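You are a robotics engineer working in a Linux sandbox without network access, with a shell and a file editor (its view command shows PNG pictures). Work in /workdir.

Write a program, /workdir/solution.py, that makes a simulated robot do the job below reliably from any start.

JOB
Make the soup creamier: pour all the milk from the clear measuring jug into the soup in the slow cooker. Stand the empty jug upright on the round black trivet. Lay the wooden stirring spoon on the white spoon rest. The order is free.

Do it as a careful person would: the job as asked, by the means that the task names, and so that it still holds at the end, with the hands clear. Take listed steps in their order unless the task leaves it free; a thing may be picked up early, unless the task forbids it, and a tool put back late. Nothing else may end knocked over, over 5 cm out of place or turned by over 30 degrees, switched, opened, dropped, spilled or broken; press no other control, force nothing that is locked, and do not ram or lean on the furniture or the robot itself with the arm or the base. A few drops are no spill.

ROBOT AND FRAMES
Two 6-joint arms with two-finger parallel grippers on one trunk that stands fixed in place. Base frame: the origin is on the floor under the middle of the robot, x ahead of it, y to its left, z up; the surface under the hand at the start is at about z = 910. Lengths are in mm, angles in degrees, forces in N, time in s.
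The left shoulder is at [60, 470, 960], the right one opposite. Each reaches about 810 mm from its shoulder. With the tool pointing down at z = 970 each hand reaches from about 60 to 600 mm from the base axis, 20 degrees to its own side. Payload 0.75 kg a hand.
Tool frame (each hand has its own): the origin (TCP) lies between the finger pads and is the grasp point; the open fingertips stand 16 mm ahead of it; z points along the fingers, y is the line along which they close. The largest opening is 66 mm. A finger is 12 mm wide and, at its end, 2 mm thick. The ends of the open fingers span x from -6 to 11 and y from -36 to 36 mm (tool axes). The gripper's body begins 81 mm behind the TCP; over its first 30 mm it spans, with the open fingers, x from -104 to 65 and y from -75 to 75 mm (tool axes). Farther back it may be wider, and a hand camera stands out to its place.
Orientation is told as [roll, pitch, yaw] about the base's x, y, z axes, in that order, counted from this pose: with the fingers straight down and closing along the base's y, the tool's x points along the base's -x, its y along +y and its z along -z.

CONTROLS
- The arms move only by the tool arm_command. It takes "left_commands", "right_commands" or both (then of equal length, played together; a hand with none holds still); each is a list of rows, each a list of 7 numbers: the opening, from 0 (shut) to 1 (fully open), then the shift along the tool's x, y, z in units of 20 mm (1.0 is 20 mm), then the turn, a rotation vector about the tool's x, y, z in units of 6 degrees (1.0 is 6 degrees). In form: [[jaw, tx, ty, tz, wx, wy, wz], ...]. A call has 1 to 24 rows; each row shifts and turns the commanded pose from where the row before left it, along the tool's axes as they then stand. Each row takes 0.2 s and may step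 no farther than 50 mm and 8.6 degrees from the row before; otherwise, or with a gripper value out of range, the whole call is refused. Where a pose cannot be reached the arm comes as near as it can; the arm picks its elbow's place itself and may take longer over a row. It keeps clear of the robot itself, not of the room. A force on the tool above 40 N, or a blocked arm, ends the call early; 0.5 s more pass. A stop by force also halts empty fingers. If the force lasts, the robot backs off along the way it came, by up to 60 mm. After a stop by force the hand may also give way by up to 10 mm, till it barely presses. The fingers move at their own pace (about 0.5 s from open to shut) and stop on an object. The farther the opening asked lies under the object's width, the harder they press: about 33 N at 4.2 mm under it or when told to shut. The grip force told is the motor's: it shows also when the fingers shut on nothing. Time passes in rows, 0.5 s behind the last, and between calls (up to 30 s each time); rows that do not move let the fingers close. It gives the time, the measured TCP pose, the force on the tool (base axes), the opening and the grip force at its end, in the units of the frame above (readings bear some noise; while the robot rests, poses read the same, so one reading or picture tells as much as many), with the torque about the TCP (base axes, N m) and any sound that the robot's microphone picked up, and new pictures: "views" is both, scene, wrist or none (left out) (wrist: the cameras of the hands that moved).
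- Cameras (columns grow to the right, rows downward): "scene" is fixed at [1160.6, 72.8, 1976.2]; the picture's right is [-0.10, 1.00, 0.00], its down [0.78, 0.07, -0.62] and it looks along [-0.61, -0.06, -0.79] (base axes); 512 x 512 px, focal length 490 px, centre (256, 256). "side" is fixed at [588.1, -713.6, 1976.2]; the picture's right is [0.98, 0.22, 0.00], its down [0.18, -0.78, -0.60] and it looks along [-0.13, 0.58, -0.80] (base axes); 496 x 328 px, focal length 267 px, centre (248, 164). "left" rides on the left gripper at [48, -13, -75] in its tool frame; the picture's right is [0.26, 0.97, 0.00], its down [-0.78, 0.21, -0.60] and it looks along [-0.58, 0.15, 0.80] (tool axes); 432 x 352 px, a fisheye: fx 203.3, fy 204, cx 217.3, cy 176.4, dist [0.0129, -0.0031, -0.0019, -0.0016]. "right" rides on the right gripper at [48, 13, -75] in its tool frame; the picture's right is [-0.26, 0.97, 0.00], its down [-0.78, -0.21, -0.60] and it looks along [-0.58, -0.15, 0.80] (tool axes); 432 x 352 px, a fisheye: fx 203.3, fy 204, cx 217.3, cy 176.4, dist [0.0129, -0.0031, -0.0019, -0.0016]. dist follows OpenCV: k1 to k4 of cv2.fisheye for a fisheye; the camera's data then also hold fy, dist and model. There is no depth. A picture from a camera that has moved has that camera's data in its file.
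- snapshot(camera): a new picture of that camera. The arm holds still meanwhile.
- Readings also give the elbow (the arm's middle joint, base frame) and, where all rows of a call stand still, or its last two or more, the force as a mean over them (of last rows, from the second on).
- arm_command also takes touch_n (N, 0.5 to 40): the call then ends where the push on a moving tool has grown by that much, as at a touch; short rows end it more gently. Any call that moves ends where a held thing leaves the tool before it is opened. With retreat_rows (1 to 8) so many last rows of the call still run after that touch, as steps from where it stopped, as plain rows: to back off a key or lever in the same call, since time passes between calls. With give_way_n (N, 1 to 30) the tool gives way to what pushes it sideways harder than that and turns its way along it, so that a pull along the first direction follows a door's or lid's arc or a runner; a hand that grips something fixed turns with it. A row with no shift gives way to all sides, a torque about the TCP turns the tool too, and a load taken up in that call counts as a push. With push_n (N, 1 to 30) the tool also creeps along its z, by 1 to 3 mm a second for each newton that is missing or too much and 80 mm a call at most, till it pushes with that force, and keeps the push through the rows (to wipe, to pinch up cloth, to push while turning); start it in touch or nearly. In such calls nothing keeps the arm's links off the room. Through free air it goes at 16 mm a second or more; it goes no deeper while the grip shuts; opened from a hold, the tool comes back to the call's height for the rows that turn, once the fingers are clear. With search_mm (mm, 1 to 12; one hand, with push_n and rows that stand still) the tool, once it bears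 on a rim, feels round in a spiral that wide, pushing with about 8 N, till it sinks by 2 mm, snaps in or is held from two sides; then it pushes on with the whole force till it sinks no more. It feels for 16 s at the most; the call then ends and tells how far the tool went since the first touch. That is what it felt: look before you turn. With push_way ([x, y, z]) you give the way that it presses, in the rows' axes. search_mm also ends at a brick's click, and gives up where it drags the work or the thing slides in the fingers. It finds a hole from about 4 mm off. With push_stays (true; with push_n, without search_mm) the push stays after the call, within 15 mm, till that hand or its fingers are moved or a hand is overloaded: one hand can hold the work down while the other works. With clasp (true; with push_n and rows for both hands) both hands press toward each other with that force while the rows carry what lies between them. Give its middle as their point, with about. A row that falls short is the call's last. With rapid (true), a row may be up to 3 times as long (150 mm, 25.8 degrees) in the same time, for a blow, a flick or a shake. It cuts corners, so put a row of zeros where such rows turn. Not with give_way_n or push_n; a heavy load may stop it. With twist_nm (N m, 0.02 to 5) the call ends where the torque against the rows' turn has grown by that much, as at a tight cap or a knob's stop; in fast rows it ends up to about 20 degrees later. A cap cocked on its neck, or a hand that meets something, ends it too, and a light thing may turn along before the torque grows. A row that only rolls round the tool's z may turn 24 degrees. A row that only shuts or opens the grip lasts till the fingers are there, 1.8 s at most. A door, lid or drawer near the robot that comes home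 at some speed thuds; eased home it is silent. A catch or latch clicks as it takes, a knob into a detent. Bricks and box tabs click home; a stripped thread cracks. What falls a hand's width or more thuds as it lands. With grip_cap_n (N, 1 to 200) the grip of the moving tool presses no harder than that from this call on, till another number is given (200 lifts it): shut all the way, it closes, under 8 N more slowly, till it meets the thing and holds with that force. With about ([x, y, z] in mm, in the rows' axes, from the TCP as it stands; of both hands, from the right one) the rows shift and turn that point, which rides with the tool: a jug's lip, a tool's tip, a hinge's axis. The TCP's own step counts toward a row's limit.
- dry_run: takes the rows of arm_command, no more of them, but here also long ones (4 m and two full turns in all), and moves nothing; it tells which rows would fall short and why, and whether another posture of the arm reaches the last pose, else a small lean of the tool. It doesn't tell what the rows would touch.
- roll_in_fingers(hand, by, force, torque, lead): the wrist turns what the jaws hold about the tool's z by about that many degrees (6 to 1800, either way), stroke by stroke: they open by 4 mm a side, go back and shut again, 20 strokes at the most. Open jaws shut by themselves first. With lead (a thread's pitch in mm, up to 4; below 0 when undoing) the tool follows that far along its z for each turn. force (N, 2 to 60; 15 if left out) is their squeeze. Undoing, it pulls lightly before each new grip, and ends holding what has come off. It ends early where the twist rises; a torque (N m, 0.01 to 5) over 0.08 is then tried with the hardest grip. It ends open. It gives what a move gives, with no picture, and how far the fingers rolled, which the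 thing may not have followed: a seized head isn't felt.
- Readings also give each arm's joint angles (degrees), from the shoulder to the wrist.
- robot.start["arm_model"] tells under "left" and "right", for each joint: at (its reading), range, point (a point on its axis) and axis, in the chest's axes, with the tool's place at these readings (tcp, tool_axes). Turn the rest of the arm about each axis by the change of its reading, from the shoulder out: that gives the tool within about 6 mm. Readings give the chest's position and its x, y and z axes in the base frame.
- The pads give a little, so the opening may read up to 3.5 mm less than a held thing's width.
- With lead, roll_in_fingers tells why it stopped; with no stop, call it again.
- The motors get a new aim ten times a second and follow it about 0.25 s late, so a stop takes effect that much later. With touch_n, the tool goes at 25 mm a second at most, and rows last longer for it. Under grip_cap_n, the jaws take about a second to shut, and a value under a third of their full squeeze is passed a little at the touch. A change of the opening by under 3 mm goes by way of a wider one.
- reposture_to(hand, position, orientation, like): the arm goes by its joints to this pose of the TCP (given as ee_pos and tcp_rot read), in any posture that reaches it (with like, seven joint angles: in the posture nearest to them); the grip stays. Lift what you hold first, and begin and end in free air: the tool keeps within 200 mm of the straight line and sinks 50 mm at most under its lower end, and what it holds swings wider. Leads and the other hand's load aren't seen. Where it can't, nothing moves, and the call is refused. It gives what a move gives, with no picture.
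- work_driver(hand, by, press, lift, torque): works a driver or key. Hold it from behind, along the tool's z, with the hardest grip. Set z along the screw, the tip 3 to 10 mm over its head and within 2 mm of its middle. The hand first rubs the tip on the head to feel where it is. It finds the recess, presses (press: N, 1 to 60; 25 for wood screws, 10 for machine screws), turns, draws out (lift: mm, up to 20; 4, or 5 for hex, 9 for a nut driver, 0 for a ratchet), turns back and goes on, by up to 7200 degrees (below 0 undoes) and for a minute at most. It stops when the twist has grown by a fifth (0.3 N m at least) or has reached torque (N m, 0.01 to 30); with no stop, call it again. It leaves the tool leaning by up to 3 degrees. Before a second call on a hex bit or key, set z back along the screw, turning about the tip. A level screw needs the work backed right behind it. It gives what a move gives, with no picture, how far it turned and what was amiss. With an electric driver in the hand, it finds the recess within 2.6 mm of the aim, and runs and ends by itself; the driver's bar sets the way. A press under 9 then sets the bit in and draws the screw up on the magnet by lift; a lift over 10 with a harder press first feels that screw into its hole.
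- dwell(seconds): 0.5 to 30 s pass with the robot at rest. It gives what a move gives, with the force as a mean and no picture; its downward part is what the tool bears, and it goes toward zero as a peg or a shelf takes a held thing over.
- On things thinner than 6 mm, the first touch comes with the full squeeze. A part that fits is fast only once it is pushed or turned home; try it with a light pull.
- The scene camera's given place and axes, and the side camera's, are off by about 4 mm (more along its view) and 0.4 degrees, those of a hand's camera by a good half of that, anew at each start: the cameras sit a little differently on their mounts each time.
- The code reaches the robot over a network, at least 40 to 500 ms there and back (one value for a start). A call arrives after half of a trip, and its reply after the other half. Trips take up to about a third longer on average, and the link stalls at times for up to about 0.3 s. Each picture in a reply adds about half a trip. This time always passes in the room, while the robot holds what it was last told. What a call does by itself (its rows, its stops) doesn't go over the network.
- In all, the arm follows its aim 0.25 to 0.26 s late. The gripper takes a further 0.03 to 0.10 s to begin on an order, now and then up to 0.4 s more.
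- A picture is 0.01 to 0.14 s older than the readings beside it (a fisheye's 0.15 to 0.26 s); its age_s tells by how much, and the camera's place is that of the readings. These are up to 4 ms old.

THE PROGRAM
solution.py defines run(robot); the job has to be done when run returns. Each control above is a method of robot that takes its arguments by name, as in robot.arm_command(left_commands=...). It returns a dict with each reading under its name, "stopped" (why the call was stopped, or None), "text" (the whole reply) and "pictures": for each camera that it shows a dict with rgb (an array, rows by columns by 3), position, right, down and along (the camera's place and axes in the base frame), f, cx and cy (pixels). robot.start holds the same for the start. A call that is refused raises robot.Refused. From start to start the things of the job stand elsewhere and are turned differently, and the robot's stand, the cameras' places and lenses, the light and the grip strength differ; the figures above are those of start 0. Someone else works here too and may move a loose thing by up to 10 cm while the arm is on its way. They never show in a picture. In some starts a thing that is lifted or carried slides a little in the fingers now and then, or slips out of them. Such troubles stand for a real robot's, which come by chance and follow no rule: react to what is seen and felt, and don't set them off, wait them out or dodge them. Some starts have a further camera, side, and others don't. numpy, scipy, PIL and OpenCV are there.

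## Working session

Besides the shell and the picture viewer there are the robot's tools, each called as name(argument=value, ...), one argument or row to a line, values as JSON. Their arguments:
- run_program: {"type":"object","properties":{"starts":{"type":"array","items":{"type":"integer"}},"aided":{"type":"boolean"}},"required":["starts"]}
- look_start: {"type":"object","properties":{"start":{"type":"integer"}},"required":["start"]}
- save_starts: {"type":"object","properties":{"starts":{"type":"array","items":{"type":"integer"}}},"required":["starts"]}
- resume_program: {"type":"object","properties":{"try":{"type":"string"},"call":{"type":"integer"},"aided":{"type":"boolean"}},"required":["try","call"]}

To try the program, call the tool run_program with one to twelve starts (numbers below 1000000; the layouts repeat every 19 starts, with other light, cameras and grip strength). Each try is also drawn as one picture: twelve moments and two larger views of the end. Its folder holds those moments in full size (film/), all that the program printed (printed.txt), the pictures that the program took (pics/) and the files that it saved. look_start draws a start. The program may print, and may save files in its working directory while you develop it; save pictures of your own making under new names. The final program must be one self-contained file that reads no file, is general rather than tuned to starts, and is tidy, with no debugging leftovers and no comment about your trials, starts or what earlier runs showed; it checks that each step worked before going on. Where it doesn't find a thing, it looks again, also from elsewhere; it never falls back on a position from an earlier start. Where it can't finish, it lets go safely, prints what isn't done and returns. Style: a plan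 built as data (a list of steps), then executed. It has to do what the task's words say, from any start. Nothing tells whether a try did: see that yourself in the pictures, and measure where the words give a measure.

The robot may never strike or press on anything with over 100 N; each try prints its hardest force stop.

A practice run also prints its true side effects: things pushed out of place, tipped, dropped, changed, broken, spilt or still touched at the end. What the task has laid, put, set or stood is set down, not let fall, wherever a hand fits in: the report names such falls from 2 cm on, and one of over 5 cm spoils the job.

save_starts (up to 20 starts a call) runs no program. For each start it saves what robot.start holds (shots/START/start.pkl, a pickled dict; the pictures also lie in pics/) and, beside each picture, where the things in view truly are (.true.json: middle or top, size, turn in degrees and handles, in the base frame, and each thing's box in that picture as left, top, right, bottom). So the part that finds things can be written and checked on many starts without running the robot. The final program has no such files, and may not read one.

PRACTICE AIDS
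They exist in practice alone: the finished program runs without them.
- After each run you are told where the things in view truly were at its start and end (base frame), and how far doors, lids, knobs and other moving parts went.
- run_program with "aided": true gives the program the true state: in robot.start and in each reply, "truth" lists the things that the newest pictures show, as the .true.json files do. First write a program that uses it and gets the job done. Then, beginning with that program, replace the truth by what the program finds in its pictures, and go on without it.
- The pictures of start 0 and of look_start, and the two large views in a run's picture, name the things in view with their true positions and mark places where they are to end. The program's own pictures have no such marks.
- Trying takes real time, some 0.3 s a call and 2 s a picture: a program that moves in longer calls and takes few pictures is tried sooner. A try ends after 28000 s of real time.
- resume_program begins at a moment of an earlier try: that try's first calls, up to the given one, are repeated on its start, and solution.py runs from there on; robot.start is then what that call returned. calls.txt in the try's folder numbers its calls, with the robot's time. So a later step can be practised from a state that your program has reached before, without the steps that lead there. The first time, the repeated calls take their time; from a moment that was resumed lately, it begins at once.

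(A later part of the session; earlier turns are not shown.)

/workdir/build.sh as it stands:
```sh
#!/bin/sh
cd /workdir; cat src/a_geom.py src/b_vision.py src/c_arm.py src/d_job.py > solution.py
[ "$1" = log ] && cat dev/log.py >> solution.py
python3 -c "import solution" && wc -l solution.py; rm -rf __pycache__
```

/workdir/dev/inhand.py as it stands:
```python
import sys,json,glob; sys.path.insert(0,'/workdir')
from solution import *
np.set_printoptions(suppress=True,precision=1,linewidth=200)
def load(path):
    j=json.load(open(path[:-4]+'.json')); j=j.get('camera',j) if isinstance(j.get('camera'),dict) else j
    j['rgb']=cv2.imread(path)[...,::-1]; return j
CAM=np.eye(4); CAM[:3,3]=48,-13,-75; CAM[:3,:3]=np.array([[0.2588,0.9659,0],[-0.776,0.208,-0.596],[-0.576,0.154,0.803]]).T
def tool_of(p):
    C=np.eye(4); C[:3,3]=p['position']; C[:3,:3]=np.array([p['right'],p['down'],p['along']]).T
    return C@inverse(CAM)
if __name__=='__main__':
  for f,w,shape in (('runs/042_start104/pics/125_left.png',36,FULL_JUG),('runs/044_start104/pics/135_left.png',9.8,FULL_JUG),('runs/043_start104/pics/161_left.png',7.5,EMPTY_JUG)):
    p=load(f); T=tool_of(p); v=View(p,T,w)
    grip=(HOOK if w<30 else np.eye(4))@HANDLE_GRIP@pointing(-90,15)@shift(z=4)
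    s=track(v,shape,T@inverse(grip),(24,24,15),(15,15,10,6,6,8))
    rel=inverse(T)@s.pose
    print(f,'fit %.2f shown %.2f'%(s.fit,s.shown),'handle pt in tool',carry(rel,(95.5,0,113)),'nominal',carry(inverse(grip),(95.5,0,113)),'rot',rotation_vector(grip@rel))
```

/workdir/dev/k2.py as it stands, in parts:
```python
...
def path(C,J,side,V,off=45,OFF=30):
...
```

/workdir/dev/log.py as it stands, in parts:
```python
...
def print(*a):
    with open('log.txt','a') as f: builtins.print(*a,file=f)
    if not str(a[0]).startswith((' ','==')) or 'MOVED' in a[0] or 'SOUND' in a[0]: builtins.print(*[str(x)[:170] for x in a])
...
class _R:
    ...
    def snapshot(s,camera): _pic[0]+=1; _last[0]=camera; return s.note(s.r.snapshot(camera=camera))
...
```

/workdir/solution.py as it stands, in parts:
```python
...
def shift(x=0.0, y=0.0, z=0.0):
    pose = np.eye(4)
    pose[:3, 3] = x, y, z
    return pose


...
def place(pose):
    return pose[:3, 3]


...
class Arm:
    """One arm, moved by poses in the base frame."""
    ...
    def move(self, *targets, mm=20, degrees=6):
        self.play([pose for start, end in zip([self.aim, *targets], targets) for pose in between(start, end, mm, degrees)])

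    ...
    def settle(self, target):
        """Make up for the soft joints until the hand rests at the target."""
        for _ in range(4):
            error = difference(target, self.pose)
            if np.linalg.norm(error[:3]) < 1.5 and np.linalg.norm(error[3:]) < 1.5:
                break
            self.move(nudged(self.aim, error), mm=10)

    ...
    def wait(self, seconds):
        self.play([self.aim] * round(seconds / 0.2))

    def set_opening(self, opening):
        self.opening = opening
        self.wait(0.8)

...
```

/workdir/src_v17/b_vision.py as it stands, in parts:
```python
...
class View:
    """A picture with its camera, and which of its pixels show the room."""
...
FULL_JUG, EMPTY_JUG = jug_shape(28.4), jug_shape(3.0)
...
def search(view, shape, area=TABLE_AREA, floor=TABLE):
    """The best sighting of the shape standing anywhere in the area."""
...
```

resume_program(
  try="runs/042_start104",
  call=106,
  aided=true,
)

```text
start 104: the program ran to its end; ended at 144 s after 30 calls; force stops 0; side effects: milk jug is still touched; picture: runs/047_start104/film.png
truly, at the start (base frame, mm): measuring jug middle [380.0, 215.0, 983.0], turned 90.0 degrees; stoneware crock middle [650.0, 300.0, 1055.0], turned 76.0 degrees; trivet middle [420.0, -30.0, 920.0], turned 90.0 degrees; wooden spoon middle [349.0, -322.0, 916.0], turned -91.0 degrees; spoon rest middle [517.0, -318.0, 925.0], turned 81.0 degrees; pepper shaker middle [360.0, -530.0, 954.0], turned 130.0 degrees; carrot piece middle [590.0, 401.0, 1094.0], turned 76.0 degrees; potato chunk middle [583.0, 361.0, 1093.0], turned 76.0 degrees; potato chunk middle [593.0, 399.0, 1072.0], turned 76.0 degrees; carrot piece middle [574.0, 323.0, 1093.0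], turned 76.0 degrees; potato chunk middle [592.0, 361.0, 1072.0], turned 76.0 degrees; beef crumble middle [600.0, 363.0, 1094.0], turned 76.0 degrees; potato chunk middle [591.0, 361.0, 1040.0], turned 76.0 degrees; potato chunk middle [589.0, 325.0, 1072.0], turned 76.0 degrees; carrot piece middle [603.0, 335.0, 1094.0], turned 76.0 degrees; melting cheese piece middle [626.0, 398.0, 1097.0], turned 76.0 degrees
truly, at the end (base frame, mm): measuring jug middle [408.0, 207.0, 983.0], turned 85.0 degrees; stoneware crock middle [650.0, 300.0, 1055.0], turned 76.0 degrees; trivet middle [420.0, -30.0, 920.0], turned 90.0 degrees; wooden spoon middle [519.0, -336.0, 932.0], turned 82.0 degrees; spoon rest middle [517.0, -318.0, 925.0], turned 81.0 degrees; carrot piece middle [574.0, 323.0, 1093.0], turned 76.0 degrees; beef chunk middle [588.0, 326.0, 1044.0], turned 76.0 degrees; potato chunk middle [590.0, 324.0, 1010.0], turned 76.0 degrees; potato chunk middle [589.0, 325.0, 1072.0], turned 76.0 degrees; potato chunk middle [591.0, 361.0, 1040.0], turned 76.0 degrees; potato chunk middle [583.0, 361.0, 1093.0], turned 76.0 degrees; potato chunk middle [597.0, 313.0, 1094.0], turned 76.0 degrees; potato chunk middle [592.0, 361.0, 1072.0], turned 76.0 degrees; carrot piece middle [603.0, 335.0, 1094.0], turned 76.0 degrees; beef crumble middle [600.0, 363.0, 1094.0], turned 76.0 degrees; potato chunk middle [620.0, 225.0, 1008.0], turned 76.0 degrees
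start [ 372.4  268.3 1012.3] 36.2 [386.0, 210.0, 983.0] 87.0 1 [909.0, 1056.0] [390.0, 291.0, 989.0] rel [ 17.6  22.7 -23.3]
up 0 deep 0 open 30 [ 372.4  268.3 1012.3] 36.2 [386.0, 210.0, 983.0] 87.0 1 [909.0, 1056.0] [390.0, 291.0, 989.0] rel [ 17.6  22.7 -23.3]
up 0 deep 8 open 30 [ 381.1  267.9 1009.7] 29.7 [387.0, 209.0, 983.0] 86.0 1 [909.0, 1056.0] [392.0, 289.0, 989.0] rel [ 10.9  21.1 -20.7]
up 0 deep 16 open 30 [ 389.5  267.  1008.1] 29.9 [393.0, 206.0, 983.0] 84.0 1 [909.0, 1058.0] [402.0, 286.0, 989.0] rel [ 12.5  19.  -19.1]
up 0 deep 22 open 30 [ 392.9  267.6 1005.4] 29.9 [397.0, 206.0, 983.0] 83.0 1 [909.0, 1057.0] [407.0, 286.0, 989.0] rel [ 14.1  18.4 -16.4]
up 0 deep 28 open 30 [ 398.8  267.4 1005.4] 29.9 [402.0, 204.0, 983.0] 81.0 1 [909.0, 1058.0] [415.0, 284.0, 989.0] rel [ 16.2  16.6 -16.4]
up 5 deep 28 open 30 [ 399.5  266.  1013. ] 29.9 [403.0, 204.0, 983.0] 81.0 1 [909.0, 1058.0] [416.0, 283.0, 989.0] rel [ 16.5  17.  -24. ]
up 9 deep 28 open 30 [ 399.5  266.4 1015. ] 29.9 [403.0, 204.0, 983.0] 81.0 1 [909.0, 1057.0] [416.0, 283.0, 989.0] rel [ 16.5  16.6 -26. ]
up 13 deep 28 open 30 [ 399.1  267.7 1017.6] 29.9 [403.0, 203.0, 983.0] 81.0 1 [909.0, 1057.0] [415.0, 283.0, 989.0] rel [ 15.9  15.3 -28.6]
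up 17 deep 28 open 30 [ 399.6  266.9 1021.1] 29.9 [403.0, 203.0, 983.0] 81.0 1 [909.0, 1057.0] [415.0, 283.0, 989.0] rel [ 15.4  16.1 -32.1]
up 17 deep 28 open 0 [ 400.1  266.7 1022.6] 9.5 [408.0, 207.0, 983.0] 85.0 1 [910.0, 1057.0] [415.0, 287.0, 990.0] rel [ 14.9  20.3 -32.6]
```

```bash
cd /workdir && cat > dev/probe5.py <<'EOF'

# ======== probe: narrow, go deep, slides
np.set_printoptions(suppress=True,precision=1,linewidth=200)
def run(robot):
    arm=Arm(robot,"left"); arm.opening=36
    p0=arm.pose
    def show(tag):
        t=[t for t in robot.snapshot(camera="left")["truth"] if t["name"]=="measuring jug"][0]
        print(tag,arm.reading["time"],place(arm.pose),arm.width,t["centre"],t["yaw"],t["tilt"],'rel',np.array(t["handles"][0])-place(arm.pose))
    show('start')
    arm.set_opening(NARROW); show('narrow')
    arm.settle(p0@shift(z=DEEP)); show('deep')
    arm.settle(shift(z=UP)@arm.pose); show('up')
    arm.set_opening(0); arm.wait(0.6); show('shut')
    arm.move(shift(z=40)@arm.aim,mm=5); show('lift'); arm.move(shift(z=230)@arm.aim,mm=10); show('high')
    for i in range(N):
        arm.move(shift(z=-180)@arm.aim,arm.aim,mm=15); show('')
EOF
./build.sh && cat dev/probe5.py >> solution.py && echo 'NARROW=17;DEEP=16;UP=13;N=10' >> solution.py
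```

```text
1125 solution.py
```

resume_program(
  try="runs/042_start104",
  call=106,
  aided=true,
)

```text
start 104: the program ran to its end; ended at 199 s after 38 calls; force stops 0; side effects: milk jug is still touched; picture: runs/048_start104/film.png
truly, at the start (base frame, mm): measuring jug middle [380.0, 215.0, 983.0], turned 90.0 degrees; stoneware crock middle [650.0, 300.0, 1055.0], turned 76.0 degrees; trivet middle [420.0, -30.0, 920.0], turned 90.0 degrees; wooden spoon middle [349.0, -322.0, 916.0], turned -91.0 degrees; spoon rest middle [517.0, -318.0, 925.0], turned 81.0 degrees; pepper shaker middle [360.0, -530.0, 954.0], turned 130.0 degrees; carrot piece middle [590.0, 401.0, 1094.0], turned 76.0 degrees; potato chunk middle [583.0, 361.0, 1093.0], turned 76.0 degrees; potato chunk middle [593.0, 399.0, 1072.0], turned 76.0 degrees; carrot piece middle [574.0, 323.0, 1093.0], turned 76.0 degrees; potato chunk middle [592.0, 361.0, 1072.0], turned 76.0 degrees; beef crumble middle [600.0, 363.0, 1094.0], turned 76.0 degrees; potato chunk middle [591.0, 361.0, 1040.0], turned 76.0 degrees; potato chunk middle [589.0, 325.0, 1072.0], turned 76.0 degrees; carrot piece middle [603.0, 335.0, 1094.0], turned 76.0 degrees; melting cheese piece middle [626.0, 398.0, 1097.0], turned 76.0 degrees
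truly, at the end (base frame, mm): measuring jug middle [405.0, 202.0, 1237.0], turned 86.0 degrees; stoneware crock middle [650.0, 300.0, 1055.0], turned 76.0 degrees; trivet middle [420.0, -30.0, 920.0], turned 90.0 degrees; wooden spoon middle [519.0, -336.0, 932.0], turned 82.0 degrees; spoon rest middle [517.0, -318.0, 925.0], turned 81.0 degrees; pepper shaker middle [360.0, -530.0, 954.0], turned 130.0 degrees; carrot piece middle [574.0, 323.0, 1093.0], turned 76.0 degrees; potato chunk middle [583.0, 361.0, 1093.0], turned 76.0 degrees; potato chunk middle [597.0, 313.0, 1094.0], turned 76.0 degrees; carrot piece middle [603.0, 335.0, 1094.0], turned 76.0 degrees; potato chunk middle [589.0, 325.0, 1072.0], turned 76.0 degrees; beef crumble middle [600.0, 363.0, 1094.0], turned 76.0 degrees; carrot piece middle [590.0, 401.0, 1094.0], turned 76.0 degrees; potato chunk middle [618.0, 225.0, 1095.0], turned 76.0 degrees; potato chunk middle [592.0, 361.0, 1072.0], turned 76.0 degrees; carrot piece middle [626.0, 344.0, 1094.0], turned 76.0 degrees
start 124.8 [ 372.4  268.3 1012.3] 36.2 [386.0, 210.0, 983.0] 87.0 1 rel [ 17.6  22.7 -23.3]
narrow 126.7 [ 372.9  267.5 1012.8] 16.8 [386.0, 210.0, 983.0] 87.0 1 rel [ 16.1  23.5 -23.8]
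deep 128.7 [ 388.1  267.7 1008.5] 16.8 [392.0, 209.0, 983.0] 88.0 1 rel [  5.9  22.3 -19.5]
up 132.4 [ 388.9  267.9 1024.9] 16.8 [395.0, 210.0, 983.0] 85.0 1 rel [ 13.1  22.1 -35.9]
shut 135.4 [ 388.6  268.9 1024.8] 9.7 [395.0, 209.0, 983.0] 85.0 1 rel [ 13.4  20.1 -35.8]
lift 137.8 [ 387.2  271.2 1056. ] 9.8 [392.0, 212.0, 1010.0] 85.0 2 rel [ 11.8  20.8 -38. ]
high 143.2 [ 386.4  270.8 1294. ] 9.8 [384.0, 202.0, 1242.0] 82.0 4 rel [  8.6  11.2 -46. ]
 148.8 [ 385.8  271.6 1293.5] 9.8 [383.0, 203.0, 1241.0] 82.0 4 rel [  9.2  10.4 -45.5]
 154.4 [ 386.6  271.3 1293.9] 9.7 [395.0, 203.0, 1240.0] 86.0 2 rel [ 13.4  11.7 -44.9]
 160.0 [ 386.1  268.6 1291.5] 9.7 [394.0, 200.0, 1237.0] 86.0 2 rel [ 13.9  11.4 -44.5]
 165.6 [ 389.6  268.8 1294.2] 9.7 [398.0, 200.0, 1240.0] 86.0 2 rel [ 13.4  11.2 -45.2]
 171.2 [ 386.1  270.2 1293.3] 9.7 [394.0, 202.0, 1239.0] 86.0 2 rel [ 13.9  11.8 -45.3]
 176.8 [ 388.7  270.2 1294.4] 9.7 [397.0, 201.0, 1240.0] 86.0 2 rel [ 13.3  10.8 -45.4]
 182.3 [ 385.9  270.3 1293.1] 9.7 [394.0, 202.0, 1239.0] 86.0 2 rel [ 13.1  11.7 -45.1]
 188.0 [ 386.5  267.6 1294.8] 9.7 [403.0, 199.0, 1239.0] 85.0 8 rel [ 22.5  11.4 -44.8]
 193.6 [ 385.6  271.2 1292. ] 9.5 [404.0, 203.0, 1235.0] 86.0 5 rel [ 23.4  11.8 -46. ]
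 199.2 [ 386.5  270.  1294.8] 9.5 [405.0, 202.0, 1237.0] 86.0 5 rel [ 23.5  12.  -46.8]
```

```bash
cd /workdir && ./build.sh > /dev/null; cat dev/scen.py | head -70; cat > dev/lost.py <<'EOF'
import sys,glob; sys.path.insert(0,'/workdir/dev')
from inhand import *
def last(r,cam): return sorted(glob.glob(f'runs/{r}/pics/*_{cam}.png'))
for r in ['042_start104']:
    for f in last(r,'scene')[-4:]+last(r,'side')[-4:]:
        s=search(View(load(f)),EMPTY_JUG); print(f,place(s.pose),'%.2f'%s.merit)
EOF
OMP_NUM_THREADS=1 python3 dev/lost.py
```

```text
# ======== development scenarios
import os, hashlib
_run2=run
def _which(robot):
    return SCENARIOS.get(_SIG.get(hashlib.md5(np.round(robot.start['pictures']['scene']['position'],1).tobytes()).hexdigest()[:8]),{})
def run(robot):
    sc=_which(robot); print('SCENARIO',sc)
    R=_R(robot)
    if sc.get('noside'): R.start=dict(R.start,pictures={k:v for k,v in R.start['pictures'].items() if k!='side'})
    job=Job(R)
    if 'spoon' in sc:
        dx,dy,dyaw=sc['spoon']
        attempt(job,measure_rest,pick_up_spoon)
        if job.right.load:
            job.right.load.origin=nudged(job.right.load.origin,np.array([dx,dy,0,0,0,dyaw])); attempt(job,put_spoon_back,park)
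    if 'jug' in sc:
        dx,dy,dyaw=sc['jug']
        attempt(job,find_crock,pick_up_jug,lift_jug)
        if job.left.load:
            job.left.load.origin=nudged(job.left.load.origin,np.array([dx,dy,0,0,0,dyaw])); attempt(job,put_jug_back,park)
    job.seen.clear(); print('PREPARED',_true('measuring jug'),_true('wooden spoon'))
    if 'late' in sc:
        f=Job.find; todo=dict(sc['late'])
        def find(self,arm,shape,vp):
            p=f(self,arm,shape,vp)
            if shape.name in todo:
                dx,dy,dyaw=todo.pop(shape.name); p=self.seen[shape.name]=nudged(p,np.array([dx,dy,0,0,0,dyaw]))
            return p
        Job.find=find
    plan=PLAN
    if sc.get('redo'):
        def once(c):
            st=[True]
            def check(job):
                c.check(job)
                if st[0]: st[0]=False; raise Trouble('forced redo')
            check.__name__=c.check.__name__
            import dataclasses; return dataclasses.replace(c,check=check)
        plan=[once(c) for c in PLAN]
    if sc.get('shut'):
        globals()['SHUT']=11.0
    if 'blind' in sc:
        fs=Job.fixed_sightings
        Job.fixed_sightings=lambda self,shape: {} if shape.name in sc['blind'] else fs(self,shape)
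    if 'only' in sc: plan=[plan[sc['only']]]
    for c in plan: print('RESULT',carry_out(job,c),c.words)
runs/042_start104/pics/135_scene.png [355.2 436.  909.2] 0.43
runs/042_start104/pics/147_scene.png [657.9   0.2 915.8] 0.44
runs/042_start104/pics/162_scene.png [447.1  -4.3 918. ] 0.77
runs/042_start104/pics/166_scene.png [447.1  -4.3 918.1] 0.75
runs/042_start104/pics/136_side.png [603.5 201.9 911.4] 0.48
runs/042_start104/pics/148_side.png [602.4 194.1 909.7] 0.51
runs/042_start104/pics/163_side.png [414.   75.3 910.3] 0.50
runs/042_start104/pics/167_side.png [433.4 -21.8 915.1] 0.73
```

```bash
cd /workdir; ls; wc -l src/*.py solution.py; md5sum solution.py dev/final_v17.py; cat src/d_job.py
```

```text
build.sh
dev
pics
runs
shots
solution.py
src
src_v12
src_v14
src_v15
src_v16
src_v17
start0
  112 src/a_geom.py
  397 src/b_vision.py
  142 src/c_arm.py
  474 src/d_job.py
 1125 solution.py
 2250 total
2fce895904a4ee915853ea52635b1a6e  solution.py
2fce895904a4ee915853ea52635b1a6e  dev/final_v17.py
# ---------------------------------------------------------------- finding things in the room

FITS = 0.6              # the least fit that confirms a thing where it is expected
FARTHEST_PUSH = 130.0   # by someone else, with the cameras' error
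LOOKOUTS = {"left": [(400, 150), (400, -50), (380, 350), (300, 100)],
            "right": [(450, -350), (420, -150), (450, -550), (300, -350)]}


class Job:
    """The robot, and where it last saw each thing."""

    def __init__(self, robot):
        self.robot = robot
        self.left, self.right = Arm(robot, "left"), Arm(robot, "right")
        self.cameras = [name for name in robot.start["pictures"] if name not in ("left", "right")]
        self.seen, self.first_seen, self.camera_errors = {}, {}, {}
        self.jug = FULL_JUG

    def view_of(self, shape, view):
        """The view without what is known to cover a thing."""
        if shape is not CROCK and CROCK.name in self.seen and not view.on_hand:
            view.hide(carry(self.seen[CROCK.name], oval(*CROCK_OUTSIDE, CROCK_HEIGHT)))
        if shape is TRIVET and self.left.load and not view.on_hand:
            view.hide(carry(self.left.pose @ inverse(self.left.load.grip), oval(JUG_MOUTH, JUG_MOUTH, JUG_HEIGHT)))
        if shape is REST and SPOON.name in self.seen:
            hide_spoon(view, self.seen[SPOON.name])
        return view

    def fixed_sightings(self, shape):
        """The poses at which the fixed cameras surely see a thing, by camera, the surest first."""
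        found = {camera: search(self.view_of(shape, View(self.robot.snapshot(camera=camera)["pictures"][camera])), shape)
                 for camera in self.cameras}
        return {camera: levelled(found[camera].pose) for camera in sorted(found, key=lambda camera: -found[camera].merit)
                if found[camera].merit > shape.sure}

    def sightings_nearby(self, shape):
        return {camera: pose for camera, pose in self.fixed_sightings(shape).items()
                if flat_distance(pose, self.seen[shape.name]) < FARTHEST_PUSH}

    def guesses(self, arm, shape):
        """Where a thing may be: by the fixed cameras, where it just was, then by the hand's camera."""
        yield from self.fixed_sightings(shape).values()
        if shape.name in self.seen:
            yield levelled(self.seen[shape.name])
        for x, y in LOOKOUTS[arm.side]:
            arm.swing(arm.within_reach(shift(x, y, TABLE) @ pointing(0, 60) @ shift(z=-330)))
            sighting = search(self.view_of(shape, arm.look()), shape)
            if sighting.merit > shape.sure - 0.1:
                yield levelled(sighting.pose)

    def find(self, arm, shape, viewpoint):
        """A thing's pose as the hand's camera sees it from a viewpoint that goes with it, following it if it moves."""
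        for guess in self.guesses(arm, shape):
            for _ in range(3):
                if np.linalg.norm(place(guess) - arm.shoulder) > sum(arm.links):
                    break
                arm.swing(arm.within_reach(viewpoint(guess)))
                pose = spot(self.view_of(shape, arm.look()), shape, guess)
                if pose is None:
                    break
                if flat_distance(pose, guess) < 50:
                    self.seen[shape.name] = pose
                    self.first_seen.setdefault(shape.name, on_table(pose))
                    return pose
                guess = levelled(pose)
        raise Trouble(f"the {shape.name} is not to be found")

    def watch(self, shape):
        """Learn the fixed cameras' errors at a thing that the hand has just measured."""
        errors = {camera: difference(pose, self.seen[shape.name]) for camera, pose in self.sightings_nearby(shape).items()}
        likely = {camera: error for camera, error in errors.items() if np.linalg.norm(error[:2]) < 40}
        if errors and not likely:
            raise Trouble(f"the {shape.name} is no longer where it was")
        self.camera_errors.update(likely)

    def has_moved(self, shape):
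        """Whether the fixed cameras show the watched thing at a new place, which is then noted."""
        poses = [nudged(pose, -self.camera_errors[camera]) for camera, pose in self.sightings_nearby(shape).items()
                 if camera in self.camera_errors]
        moved = bool(poses) and all(flat_distance(pose, self.seen[shape.name]) > 8 for pose in poses)
        if moved:
            self.seen[shape.name] = poses[0]
        return moved


def confirm(view, shape, pose, reach):
    """The pose of a thing that has to be within reach of where it was seen before."""
    sighting = track(view, shape, pose, (reach,) * 3, (reach, reach, reach / 2, 3, 3, reach / 10))
    if sighting.fit < FITS or distance(sighting.pose, pose) > 1.5 * reach:
        raise Trouble(f"the {shape.name} is no longer where it was")
    return sighting.pose


def close_in(arm, shape, pose, stations):
    """Go by stations (the hand's pose in the thing's frame, and how far off the thing may be), looking at each."""
    for station, reach in stations:
        hand = arm.within_reach(pose @ station)
        arm.swing(hand, mm=15)
        arm.settle(hand)
        pose = confirm(arm.look(), shape, pose, reach)
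    return pose


def grasp(arm, shape, pose, grip, widths):
    arm.set_opening(0)
    arm.wait(0.6)
    if not widths[0] < arm.width < widths[1]:
        raise Trouble(f"the fingers missed the {shape.name}")
    arm.load = Load(shape.name, grip, pose, shape.has_handle)


def release(arm, opening):
    arm.load = None
    arm.set_opening(opening)


def overview(pose):
    return shift(*place(pose)) @ pointing(0, 70) @ shift(z=-250)


# ---------------------------------------------------------------- the spoon

SPOON_NECK = shift(36, 0, 17)       # the grasp point, with the fingertips level with the spoon's underside
SPOON_VIEW, SPOON_HOVER = 120.0, 35.0
SPOON_CARRIED = TABLE + 65          # over the rest and the plates, yet low enough for a slip to do no harm
SPOON_ON_REST = shift(x=-32, z=16)
SPOON_STALL = 2.8


def spoon_grip(*places):
    """The hand's pose in the spoon's frame: the camera over its bowl, if the wrist turns so far at all the places."""
    over_bowl = all(-120 < wrap(yaw_of(pose) + 180) < 160 for pose in places)
    return SPOON_NECK @ pointing(180 if over_bowl else 0, 90)


def leaning(arm, spoon, grip):
    """The grip, rolled about the spoon as far as the arm's reach needs."""
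    grips = [turn(x=lean) @ grip for lean in range(-26, 27, 2)]
    return min(grips, key=lambda rolled: (max(arm.stretch(spoon @ rolled @ shift(z=-SPOON_HOVER)), EASY_STRETCH),
                                          abs(rolled[1, 2])))


def close_in_from_above(arm, shape, pose, grip):
    return close_in(arm, shape, pose, [(grip @ shift(x=35, z=-SPOON_VIEW), 27), (grip @ shift(z=-SPOON_HOVER), 15)])


def uncover_rest(job):
    """A spoon that has come to lie badly on its rest goes back to where it first lay."""
    arm = job.right
    if arm.load or SPOON.name not in job.first_seen:
        return
    if flat_distance(job.find(arm, SPOON, overview), job.seen[REST.name]) < 100:
        pick_up_spoon(job)
        set_spoon_down(arm, bring_spoon(arm, job.first_seen[SPOON.name]))
        job.seen[SPOON.name] = job.first_seen[SPOON.name]


def measure_rest(job):
    """The hand's camera measures the rest from where the spoon will be laid, since a held spoon hides it."""
    arm = job.right
    if arm.load:
        return
    rest = levelled(job.find(arm, REST, overview))
    grip = SPOON_ON_REST @ leaning(arm, rest @ SPOON_ON_REST, spoon_grip(rest))
    arm.opening = FULL_OPENING
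    job.seen[REST.name] = on_table(close_in_from_above(arm, REST, rest, grip))
    arm.move(arm.within_reach(shift(x=-80, z=SPOON_VIEW) @ arm.aim))
    job.watch(REST)


def pick_up_spoon(job):
    arm = job.right
    if arm.load:
        return
    spoon = levelled(job.find(arm, SPOON, overview))
    upright = spoon_grip(spoon, job.first_seen[SPOON.name], job.seen[REST.name])
    grip = leaning(arm, spoon, upright)
    arm.opening = 33.0 if flat_distance(spoon, job.seen[REST.name]) < 45 else 42.0     # to fit inside the rest
    spoon = levelled(close_in_from_above(arm, SPOON, spoon, grip))
    arm.settle(shift(z=SPOON_HOVER) @ spoon @ grip)
    arm.lower(place(spoon @ grip)[2] - 3, SPOON_STALL)
    grasp(arm, SPOON, levelled(confirm(arm.look(), SPOON, spoon, 9)), upright, (12, 30))


def bring_spoon(arm, spoon):
    """Carry the spoon to a little over a place, and tell the hand's height when it lies there."""
    hand = spoon @ leaning(arm, spoon, arm.load.grip)
    lifted, arrived = (shift(z=SPOON_CARRIED + place(SPOON_NECK)[2] - place(pose)[2]) @ pose for pose in (arm.aim, hand))
    arm.move(lifted, mm=10)
    arm.swing(arm.within_reach(arrived), mm=15)
    arm.move(shift(z=SPOON_HOVER) @ hand, mm=10)
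    arm.settle(shift(z=SPOON_HOVER) @ hand)
    return place(hand)[2]


def set_spoon_down(arm, height):
    arm.lower(height, SPOON_STALL)
    release(arm, arm.width + 10)
    arm.move(arm.aim @ shift(z=-SPOON_VIEW), mm=10)


def lay_spoon(job):
    job.has_moved(REST)
    for _ in range(3):
        height = bring_spoon(job.right, job.seen[REST.name] @ SPOON_ON_REST)
        if not job.has_moved(REST):
            break
    set_spoon_down(job.right, height)


def put_spoon_back(job):
    set_spoon_down(job.right, bring_spoon(job.right, job.right.load.origin))


def check_spoon(job):
    arm, rest = job.right, levelled(job.seen[REST.name])
    arm.opening = FULL_OPENING
    arm.swing(arm.within_reach(overview(rest)))
    view = arm.look()
    spoon = spot(view, SPOON, rest @ SPOON_ON_REST)
    if spoon is None:
        raise Trouble("the spoon is not seen")
    job.seen[SPOON.name] = spoon
    hide_spoon(view, spoon)
    rest = track(view, REST, levelled(spoon) @ inverse(SPOON_ON_REST), (21, 21, 12))
    bowl, handle = carry(inverse(rest.pose) @ spoon, [(110, 0, 0), (-60, 0, 0)])
    if rest.fit < FITS or not 30 < bowl[0] < 115 or abs(bowl[1]) > 20 or abs(handle[1]) > 20:
        raise Trouble("the spoon does not lie well on its rest")
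    job.seen[REST.name] = rest.pose


# ---------------------------------------------------------------- the jug

HANDLE_GRIP = shift(95.5, 0, 100)
HOOK = shift(z=13)      # from there up to where the handle's top lies on the inner finger
LIP = shift(-JUG_MOUTH - SPOUT, 0, JUG_HEIGHT)
JUG_CARRIED = TABLE + CROCK_HEIGHT + 55     # the height of its lowest point over the slow cooker
JUG_HOVER = 45.0
JUG_DROP = 40.0     # the soft arm comes down this far before a look, so that it hangs as it will when lowering
JUG_STALL = 4.6
LAST_TILT = 105
FULL_JUG_TWIST = 0.28     # N m, of its weight about the fingers


def crock_view(crock):
    return shift(*place(crock)) @ shift(x=-150, z=CROCK_HEIGHT) @ pointing(0, 45) @ shift(z=-250)


def find_crock(job):
    found = list(job.fixed_sightings(CROCK).values())
    if found:
        agreed = [place(pose) for pose in found if flat_distance(pose, found[0]) < 50]
        job.seen[CROCK.name] = shift(*np.mean(agreed, 0)[:2], TABLE) @ turn(z=yaw_of(found[0]))
    elif CROCK.name not in job.seen:
        job.find(job.left, CROCK, crock_view)


def clear_of_crock(job, jug):
    """The jug's pose, shifted to where it can rise past the slow cooker's rim and lid clips."""
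    return shift(*way_out(place(jug), job.seen[CROCK.name], (-110, 110), 240)) @ jug


def carried(job, jug):
    """The hand's pose with the jug high over a place."""
    return job.left.within_reach(shift(z=JUG_CARRIED + 10 - place(jug)[2]) @ clear_of_crock(job, jug) @ job.left.load.grip)


def jug_view(jug):
    return shift(*place(jug)) @ shift(z=JUG_HEIGHT / 2) @ pointing(0, 50) @ shift(z=-260)


def pick_up_jug(job):
    """One finger goes between the handle and the wall and hooks under the handle's top."""
    arm = job.left
    if arm.load:
        return
    jug = levelled(job.find(arm, job.jug, jug_view))
    across_handle = min((-90, 90), key=lambda yaw: abs(wrap(yaw_of(jug) + yaw - heading(-arm.inward(place(jug))))))
    steep, grip = (HANDLE_GRIP @ pointing(across_handle, dip) for dip in (45, 15))
    jug = close_in(arm, job.jug, jug, [(steep @ shift(z=-150), 27), (grip @ shift(z=-95), 27), (grip @ shift(z=-45), 15)])
    arm.set_opening(36.0)
    jug = close_in(arm, job.jug, jug, [(grip @ shift(z=4), 9)])
    arm.settle(HOOK @ arm.pose)
    grasp(arm, job.jug, jug, HOOK @ grip @ shift(z=4), (2.5, 14))


def lift_jug(job):
    arm = job.left
    if place(arm.aim)[2] < JUG_CARRIED + 50:
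        jug = levelled(arm.pose @ inverse(arm.load.grip))
        arm.move(shift(z=40) @ arm.aim, mm=5)
        arm.move(shift(z=60) @ clear_of_crock(job, jug) @ arm.load.grip, carried(job, jug), mm=10)
        if job.jug is FULL_JUG and arm.width < SHUT and abs(arm.twist) < FULL_JUG_TWIST / 2:
            arm.load = None
            raise Trouble("the jug slipped out of the left hand")


def pouring(job, tilt, back):
    """The hand's pose with the jug tilted, its lip that far from the soup's middle, turned to spare the arm's reach."""
    arm, middle = job.left, place(job.seen[CROCK.name])
    under_lip = JUG_HEIGHT * np.cos(np.radians(tilt)) - (JUG_MOUTH + SPOUT - JUG_FOOT) * np.sin(np.radians(tilt))
    lip = middle + arm.inward(middle) * (back + max(0, 50 - tilt))
    poses = [shift(*lip[:2], JUG_CARRIED + max(0, under_lip)) @ turn(z=yaw) @ turn(y=-tilt) @ inverse(LIP) @ arm.load.grip
             for yaw in range(360)]
    return min(poses, key=arm.stretch)


def pour_milk(job):
    arm = job.left
    if job.jug is EMPTY_JUG:
        return
    arm.move(pouring(job, 0, 60), mm=12, degrees=3)
    find_crock(job)
    back = next((back for back in range(25, 55, 5) if arm.stretch(pouring(job, 60, back)) < 0.95), 55)
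    arm.move(*(pouring(job, tilt, back) for tilt in range(0, 61, 10)), mm=10, degrees=3)
    arm.move(*(pouring(job, tilt, back) for tilt in range(65, LAST_TILT + 1, 5)), mm=6, degrees=1.3)
    arm.wait(4)
    if tilt_of(arm.pose @ inverse(arm.load.grip)) < 95:
        raise Trouble("the jug did not tip far enough")
    job.jug = EMPTY_JUG
    arm.move(*(pouring(job, tilt, back) for tilt in range(LAST_TILT - 15, -1, -15)), mm=15, degrees=4)


def trivet_view(trivet):
    return shift(*place(trivet)) @ shift(z=70) @ pointing(65, 50) @ shift(z=-320)


def see_trivet(job, view):
    trivet = spot(view, TRIVET, job.seen[TRIVET.name])
    if trivet is None:
        raise Trouble("the trivet is no longer in view")
    job.seen[TRIVET.name] = trivet
    return trivet


def see_hanging(job, view, expected):
    """The pose of the carried jug, which may have swung in the fingers."""
    swung = [expected @ turn(*tilt) for tilt in ((0, 0), (7, 0), (-7, 0), (0, 7), (0, -7))]
    best = max((track(view, job.jug, guess, (45, 45, 27), (30, 30, 15, 6, 6, 10)) for guess in swung),
               key=lambda sighting: sighting.matched)
    return best.pose if best.merit > job.jug.sure - 0.1 else expected


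def place_on_trivet(job, trivet):
    """The jug's place: the trivet's middle, or a little off it if the spoon's handle reaches there."""
    middle = place(trivet) + (0, 0, TRIVET_HEIGHT)
    if SPOON.name not in job.seen:
        return middle
    aside = way_out(middle, job.seen[SPOON.name], (-150, 150), 92)
    return middle + unit(aside) * min(25, np.linalg.norm(aside))


def stand_jug(job):
    """The left hand carries, while the right hand's camera tells how the jug hangs over the trivet."""
    arm, watcher = job.left, job.right
    trivet = job.find(watcher, TRIVET, trivet_view)
    goal = place_on_trivet(job, trivet)
    handle_side = np.sign(wrap(-facing(arm.load.grip)))
    yaw = heading(-arm.inward(goal)) + 120 * handle_side
    jug, hanging = (shift(*goal[:2], height + JUG_HOVER) @ turn(z=yaw) for height in (TABLE + TRIVET_HEIGHT, goal[2]))
    arm.move(carried(job, jug), clear_of_crock(job, shift(z=JUG_DROP) @ jug) @ arm.load.grip, mm=18, degrees=5)
    hand = jug @ arm.load.grip
    for looks_left in range(4, -1, -1):
        arm.move(shift(z=JUG_DROP) @ hand, hand, mm=10, degrees=3)
        view = watcher.look()
        trivet, hanging = see_trivet(job, view), see_hanging(job, view, hanging)
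        upright = trivet @ turn(z=yaw_of(hanging) - yaw_of(trivet))
        miss = np.r_[place_on_trivet(job, trivet) + (0, 0, JUG_HOVER) - place(hanging), difference(upright, hanging)[3:]]
        if not looks_left or np.linalg.norm(miss[:2]) < 8 and abs(miss[2]) < 15 and np.linalg.norm(miss[3:]) < 3.5:
            break
        hand, hanging = nudged(hanging, miss) @ inverse(hanging) @ hand, nudged(hanging, miss)
    set_jug_down(arm, place(hanging)[2] - place(trivet)[2] - TRIVET_HEIGHT)


def set_jug_down(arm, gap):
    """Lower the jug through the gap under it until it stands, and take the hand out of its handle."""
    arm.lower(place(arm.pose)[2] - gap, JUG_STALL)
    release(arm, 38.0)
    arm.settle(inverse(HOOK) @ arm.pose)
    arm.move(shift(*unit(arm.aim[:3, 2] * (1, 1, 0)) * -45) @ arm.aim, mm=6)
    arm.move(arm.aim @ shift(z=-50), mm=12)
    arm.park()


def put_jug_back(job):
    arm, jug = job.left, job.left.load.origin
    above = shift(z=JUG_HOVER) @ jug
    arm.move(carried(job, jug), clear_of_crock(job, above) @ arm.load.grip, above @ arm.load.grip, mm=15, degrees=4)
    arm.settle(above @ arm.load.grip)
    set_jug_down(arm, JUG_HOVER)


def check_jug(job):
    arm = job.right
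    arm.swing(arm.within_reach(trivet_view(job.seen[TRIVET.name])))
    view = arm.look()
    trivet = see_trivet(job, view)
    empty, full = (search(view, shape, around(trivet, 200), place(trivet)[2] + TRIVET_HEIGHT)
                   for shape in (EMPTY_JUG, FULL_JUG))
    if max(empty.merit, full.merit) < EMPTY_JUG.sure - 0.05:
        raise Trouble("the jug is not seen standing on the trivet")
    job.seen[EMPTY_JUG.name] = empty.pose
    if full.merit > empty.merit + 0.05:
        job.jug = FULL_JUG
        raise Trouble("there is still milk in the jug")
    if flat_distance(empty.pose, trivet) > TRIVET_RADIUS - JUG_FOOT:
        raise Trouble("the jug stands off the trivet's middle")


# ---------------------------------------------------------------- the plan

ATTEMPTS = 6


@dataclass(frozen=True)
class Chore:
    """A part of the job. When one of its steps fails, the hands draw back and it begins anew."""
    words: str
    steps: tuple
    check: Callable
    put_back: Callable


PLAN = [
    Chore("lay the spoon on the spoon rest",
          (uncover_rest, measure_rest, pick_up_spoon, lay_spoon), check_spoon, put_spoon_back),
    Chore("pour the milk into the soup and stand the jug on the trivet",
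          (find_crock, pick_up_jug, lift_jug, pour_milk, stand_jug), check_jug, put_jug_back),
]


def attempt(job, *steps):
    """Run the steps in turn, as far as they work; tells whether all did."""
    for step in steps:
        try:
            step(job)
        except (Trouble, job.robot.Refused) as trouble:
            print(f"{step.__name__.replace('_', ' ')}: {trouble}")
            return False
    return True


def draw_back(job):
    """Free the empty hands from whatever they are at."""
    for arm in (job.left, job.right):
        if not arm.load and distance(arm.aim, arm.home) > 1:
            arm.set_opening(max(arm.opening, 36.0))
            if place(arm.aim)[2] < TABLE + 170:
                arm.move(arm.within_reach(arm.aim @ shift(z=-90)), mm=10)
            arm.park()


def park(job):
    for arm in (job.left, job.right):
        if not arm.load and distance(arm.aim, arm.home) > 1:
            arm.park()


def carry_out(job, chore):
    for _ in range(ATTEMPTS):
        if attempt(job, *chore.steps, chore.check, park):
            return True
        attempt(job, draw_back)
    if job.left.load or job.right.load:
        attempt(job, chore.put_back, park)
    return False


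def run(robot):
    job = Job(robot)
    done = [carry_out(job, chore) for chore in PLAN]
    for chore, worked in zip(PLAN, done):
        still_holds = worked and (chore is PLAN[-1] or attempt(job, chore.check, park) or carry_out(job, chore))
        print(f"{'Done' if still_holds else 'NOT DONE'}: {chore.words}.")
```

```bash
cd /workdir; cat src/c_arm.py; cat src/a_geom.py
```

```text
# ---------------------------------------------------------------- the arms

FULL_OPENING = 66.0
SHUT = 0.8              # under this width, the fingertips have met
EASY_STRETCH = 0.91     # on a straighter arm, the friction of the joints reads as a blow


class Trouble(Exception):
    """A step did not work."""


@dataclass
class Load:
    """A thing in a hand."""
    name: str
    grip: np.ndarray        # the hand's pose in the thing's frame
    origin: np.ndarray      # where the thing was taken from
    hooked: bool            # it hangs on a finger by a handle, even when the fingertips meet


def between(start, end, mm, degrees):
    """Poses on the straight way from start to end, no farther apart than mm and degrees."""
    change = difference(end, start)
    count = int(max(1, np.ceil(np.linalg.norm(change[:3]) / mm), np.ceil(np.linalg.norm(change[3:]) / degrees)))
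    return [nudged(start, change * (i + 1) / count) for i in range(count)]


class Arm:
    """One arm, moved by poses in the base frame."""

    def __init__(self, robot, side):
        self.robot, self.side, self.reading = robot, side, robot.start
        self.aim = self.home = self.pose
        self.opening, self.load = FULL_OPENING, None
        model = robot.start["arm_model"][side]
        shoulder, elbow, wrist = (np.array(model["point"][i]) for i in (1, 3, 5))
        self.shoulder = shoulder + robot.start["chest position"]
        self.links = [np.linalg.norm(link) for link in (elbow - shoulder, wrist - elbow, model["tcp"] - wrist)]

    @property
    def pose(self):
        roll, pitch, yaw = self.reading[self.side + "_tcp_rot"]
        return shift(*self.reading[self.side + "_ee_pos"]) @ turn(z=yaw) @ turn(y=pitch) @ turn(x=roll) @ turn(y=180)

    @property
    def width(self):
        return self.reading[self.side + "_gripper_width"]

    @property
    def twist(self):
        return np.dot(self.reading[self.side + "_torque"], self.pose[:3, 2])

    def inward(self, point):
        """The level direction from a point to the shoulder."""
        return unit((self.shoulder - point) * (1, 1, 0))

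    def stretch(self, pose):
        """The wrist's distance from the shoulder, as a share of the straight arm."""
        return np.linalg.norm(carry(pose, (0, 0, -self.links[2])) - self.shoulder) / sum(self.links[:2])

    def within_reach(self, pose):
        """A pose in free air, drawn toward the shoulder as far as the arm needs."""
        nearer = [shift(*self.inward(place(pose)) * mm) @ pose for mm in range(0, 300, 5)]
        return next((near for near in nearer if self.stretch(near) < EASY_STRETCH), pose)

    def rows(self, poses):
        steps = [inverse(before) @ pose for before, pose in zip([self.aim, *poses], poses)]
        return [[self.opening / FULL_OPENING, *(place(step) / 20).tolist(), *(rotation_vector(step) / 6).tolist()]
                for step in steps]

    def play(self, poses):
        """Go through the poses, one a row, watching the way and the grip."""
        for batch in (poses[i:i + 24] for i in range(0, len(poses), 24)):
            self.reading = self.robot.arm_command(**{self.side + "_commands": self.rows(batch)})
            stopped, short = self.reading["stopped"], re.search(r"out of reach\D*(\d+)", self.reading["text"])
            last_reached = [self.aim, *batch][int(short[1]) - 1 if short else -1]
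            self.aim = self.pose if stopped or short else last_reached
            if self.load and not self.load.hooked and (self.width < SHUT or "left the tool" in (stopped or "")):
                lost, self.load = self.load, None
                raise Trouble(f"the {lost.name} slipped out of the {self.side} hand")
            if short and not stopped:
                self.reposture(last_reached)
            if stopped or not np.allclose(last_reached, batch[-1]):
                raise Trouble(f"the {self.side} arm did not get there: {stopped or 'out of reach'}")

    def reposture(self, pose):
        """Go to a pose by the joints, which also makes the commanded pose known again."""
        angles = Rotation.from_matrix((pose @ turn(y=180))[:3, :3]).as_euler("xyz", degrees=True)
        self.reading = self.robot.reposture_to(hand=self.side, position=place(pose).tolist(), orientation=angles.tolist(),
                                               like=list(self.reading[self.side + "_joint angles"]))
        self.aim = pose

    def move(self, *targets, mm=20, degrees=6):
        self.play([pose for start, end in zip([self.aim, *targets], targets) for pose in between(start, end, mm, degrees)])

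    def swing(self, target, **pace):
        """Move, taking a wide turn by way of facing ahead, where the wrist has room."""
        start, end = facing(self.aim), facing(target)
        halfway = shift(*(place(self.aim) + place(target)) / 2) @ pointing((start + end) / 2, 90)
        self.move(*([halfway] if abs(end - start) > 150 else []), target, **pace)

    def settle(self, target):
        """Make up for the soft joints until the hand rests at the target."""
        for _ in range(4):
            error = difference(target, self.pose)
            if np.linalg.norm(error[:3]) < 1.5 and np.linalg.norm(error[3:]) < 1.5:
                break
            self.move(nudged(self.aim, error), mm=10)

    def lower(self, height, stall):
        """Sink until something bears the hand, at about that height: two steps then gain less than stall."""
        heights = [place(self.pose)[2]] * 2
        while heights[-1] > height - 20:
            self.move(shift(z=-4) @ self.aim)
            heights.append(place(self.pose)[2])
            pressing = self.reading[self.side + "_force"][2] > 18 or len(heights) > 50
            if pressing and heights[-1] > height + 20:
                self.move(shift(z=40) @ self.aim, mm=10)
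                raise Trouble(f"something is in the {self.side} hand's way")
            if pressing or (heights[-1] < height + 12 and heights[-3] - heights[-1] < stall):
                self.move(shift(z=8) @ self.aim)
                return
        if self.width < SHUT:
            self.load = None
        raise Trouble(f"the {self.side} hand found nothing to bear it")

    def wait(self, seconds):
        self.play([self.aim] * round(seconds / 0.2))

    def set_opening(self, opening):
        self.opening = opening
        self.wait(0.8)

    def look(self):
        self.wait(0.2)
        return View(self.robot.snapshot(camera=self.side)["pictures"][self.side], self.pose, self.width)

    def park(self):
        self.opening = FULL_OPENING
        self.swing(self.home, mm=25, degrees=7)


"""Pour the milk into the soup, stand the jug on the trivet and lay the spoon on its rest.

The things are found by fitting their outlines to the pictures: roughly with the fixed cameras, then
closely with the hands' cameras. The steps of the job are listed in PLAN, at the end.
"""
import re
from dataclasses import dataclass
from functools import cached_property
from typing import Callable

import cv2
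import numpy as np
from scipy import fft
from scipy.spatial.transform import Rotation

TABLE = 910.0


# ---------------------------------------------------------------- poses (4 x 4; mm, degrees)

def shift(x=0.0, y=0.0, z=0.0):
    pose = np.eye(4)
    pose[:3, 3] = x, y, z
    return pose


def turn(x=0.0, y=0.0, z=0.0):
    """The pose that a rotation vector gives."""
    pose = np.eye(4)
    pose[:3, :3] = cv2.Rodrigues(np.radians([x, y, z]))[0]
    return pose


def place(pose):
    return pose[:3, 3]


def yaw_of(pose):
    return heading(pose[:3, 0])


def tilt_of(pose):
    return np.degrees(np.arccos(np.clip(pose[2, 2], -1, 1)))


def heading(vector):
    return np.degrees(np.arctan2(vector[1], vector[0]))


def wrap(angle):
    return (angle + 180) % 360 - 180


def carry(pose, points):
    return np.asarray(points, float) @ pose[:3, :3].T + pose[:3, 3]


def inverse(pose):
    return np.linalg.inv(pose)


def rotation_vector(matrix):
    return Rotation.from_matrix(matrix[:3, :3]).as_rotvec(degrees=True)


def nudged(pose, change):
    """The pose shifted by change[:3] and turned about its own origin by change[3:], in base axes."""
    return shift(*(place(pose) + change[:3])) @ turn(*change[3:]) @ shift(*-place(pose)) @ pose


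def difference(pose, start):
    """The change that nudges start into pose."""
    return np.r_[place(pose) - place(start), rotation_vector(pose[:3, :3] @ start[:3, :3].T)]


def distance(a, b):
    return np.linalg.norm(place(a) - place(b))


def flat_distance(a, b):
    return np.linalg.norm(place(a)[:2] - place(b)[:2])


def pointing(yaw, dip):
    """Tool axes with the fingers heading at yaw and dipping below the level, the camera underneath."""
    return turn(z=yaw) @ turn(y=dip + 90)


def facing(tool):
    """The yaw that pointing() would take for this tool pose."""
    return wrap(heading(tool[:3, 1]) - 90)


def levelled(pose):
    return shift(*place(pose)) @ turn(z=yaw_of(pose))


def on_table(pose):
    return shift(*place(pose)[:2], TABLE) @ turn(z=yaw_of(pose))


def unit(vectors):
    return vectors / (np.linalg.norm(vectors, axis=-1, keepdims=True) + 1e-9)


def way_out(point, pose, span, clearance):
    """The level shift that takes a point to a clearance from the span of a pose's x axis."""
    along = np.clip(carry(inverse(pose), point)[0], *span)
    away = (point - carry(pose, (along, 0, 0))) * (1, 1, 0)
    return unit(away) * max(0.0, clearance - np.linalg.norm(away))
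```

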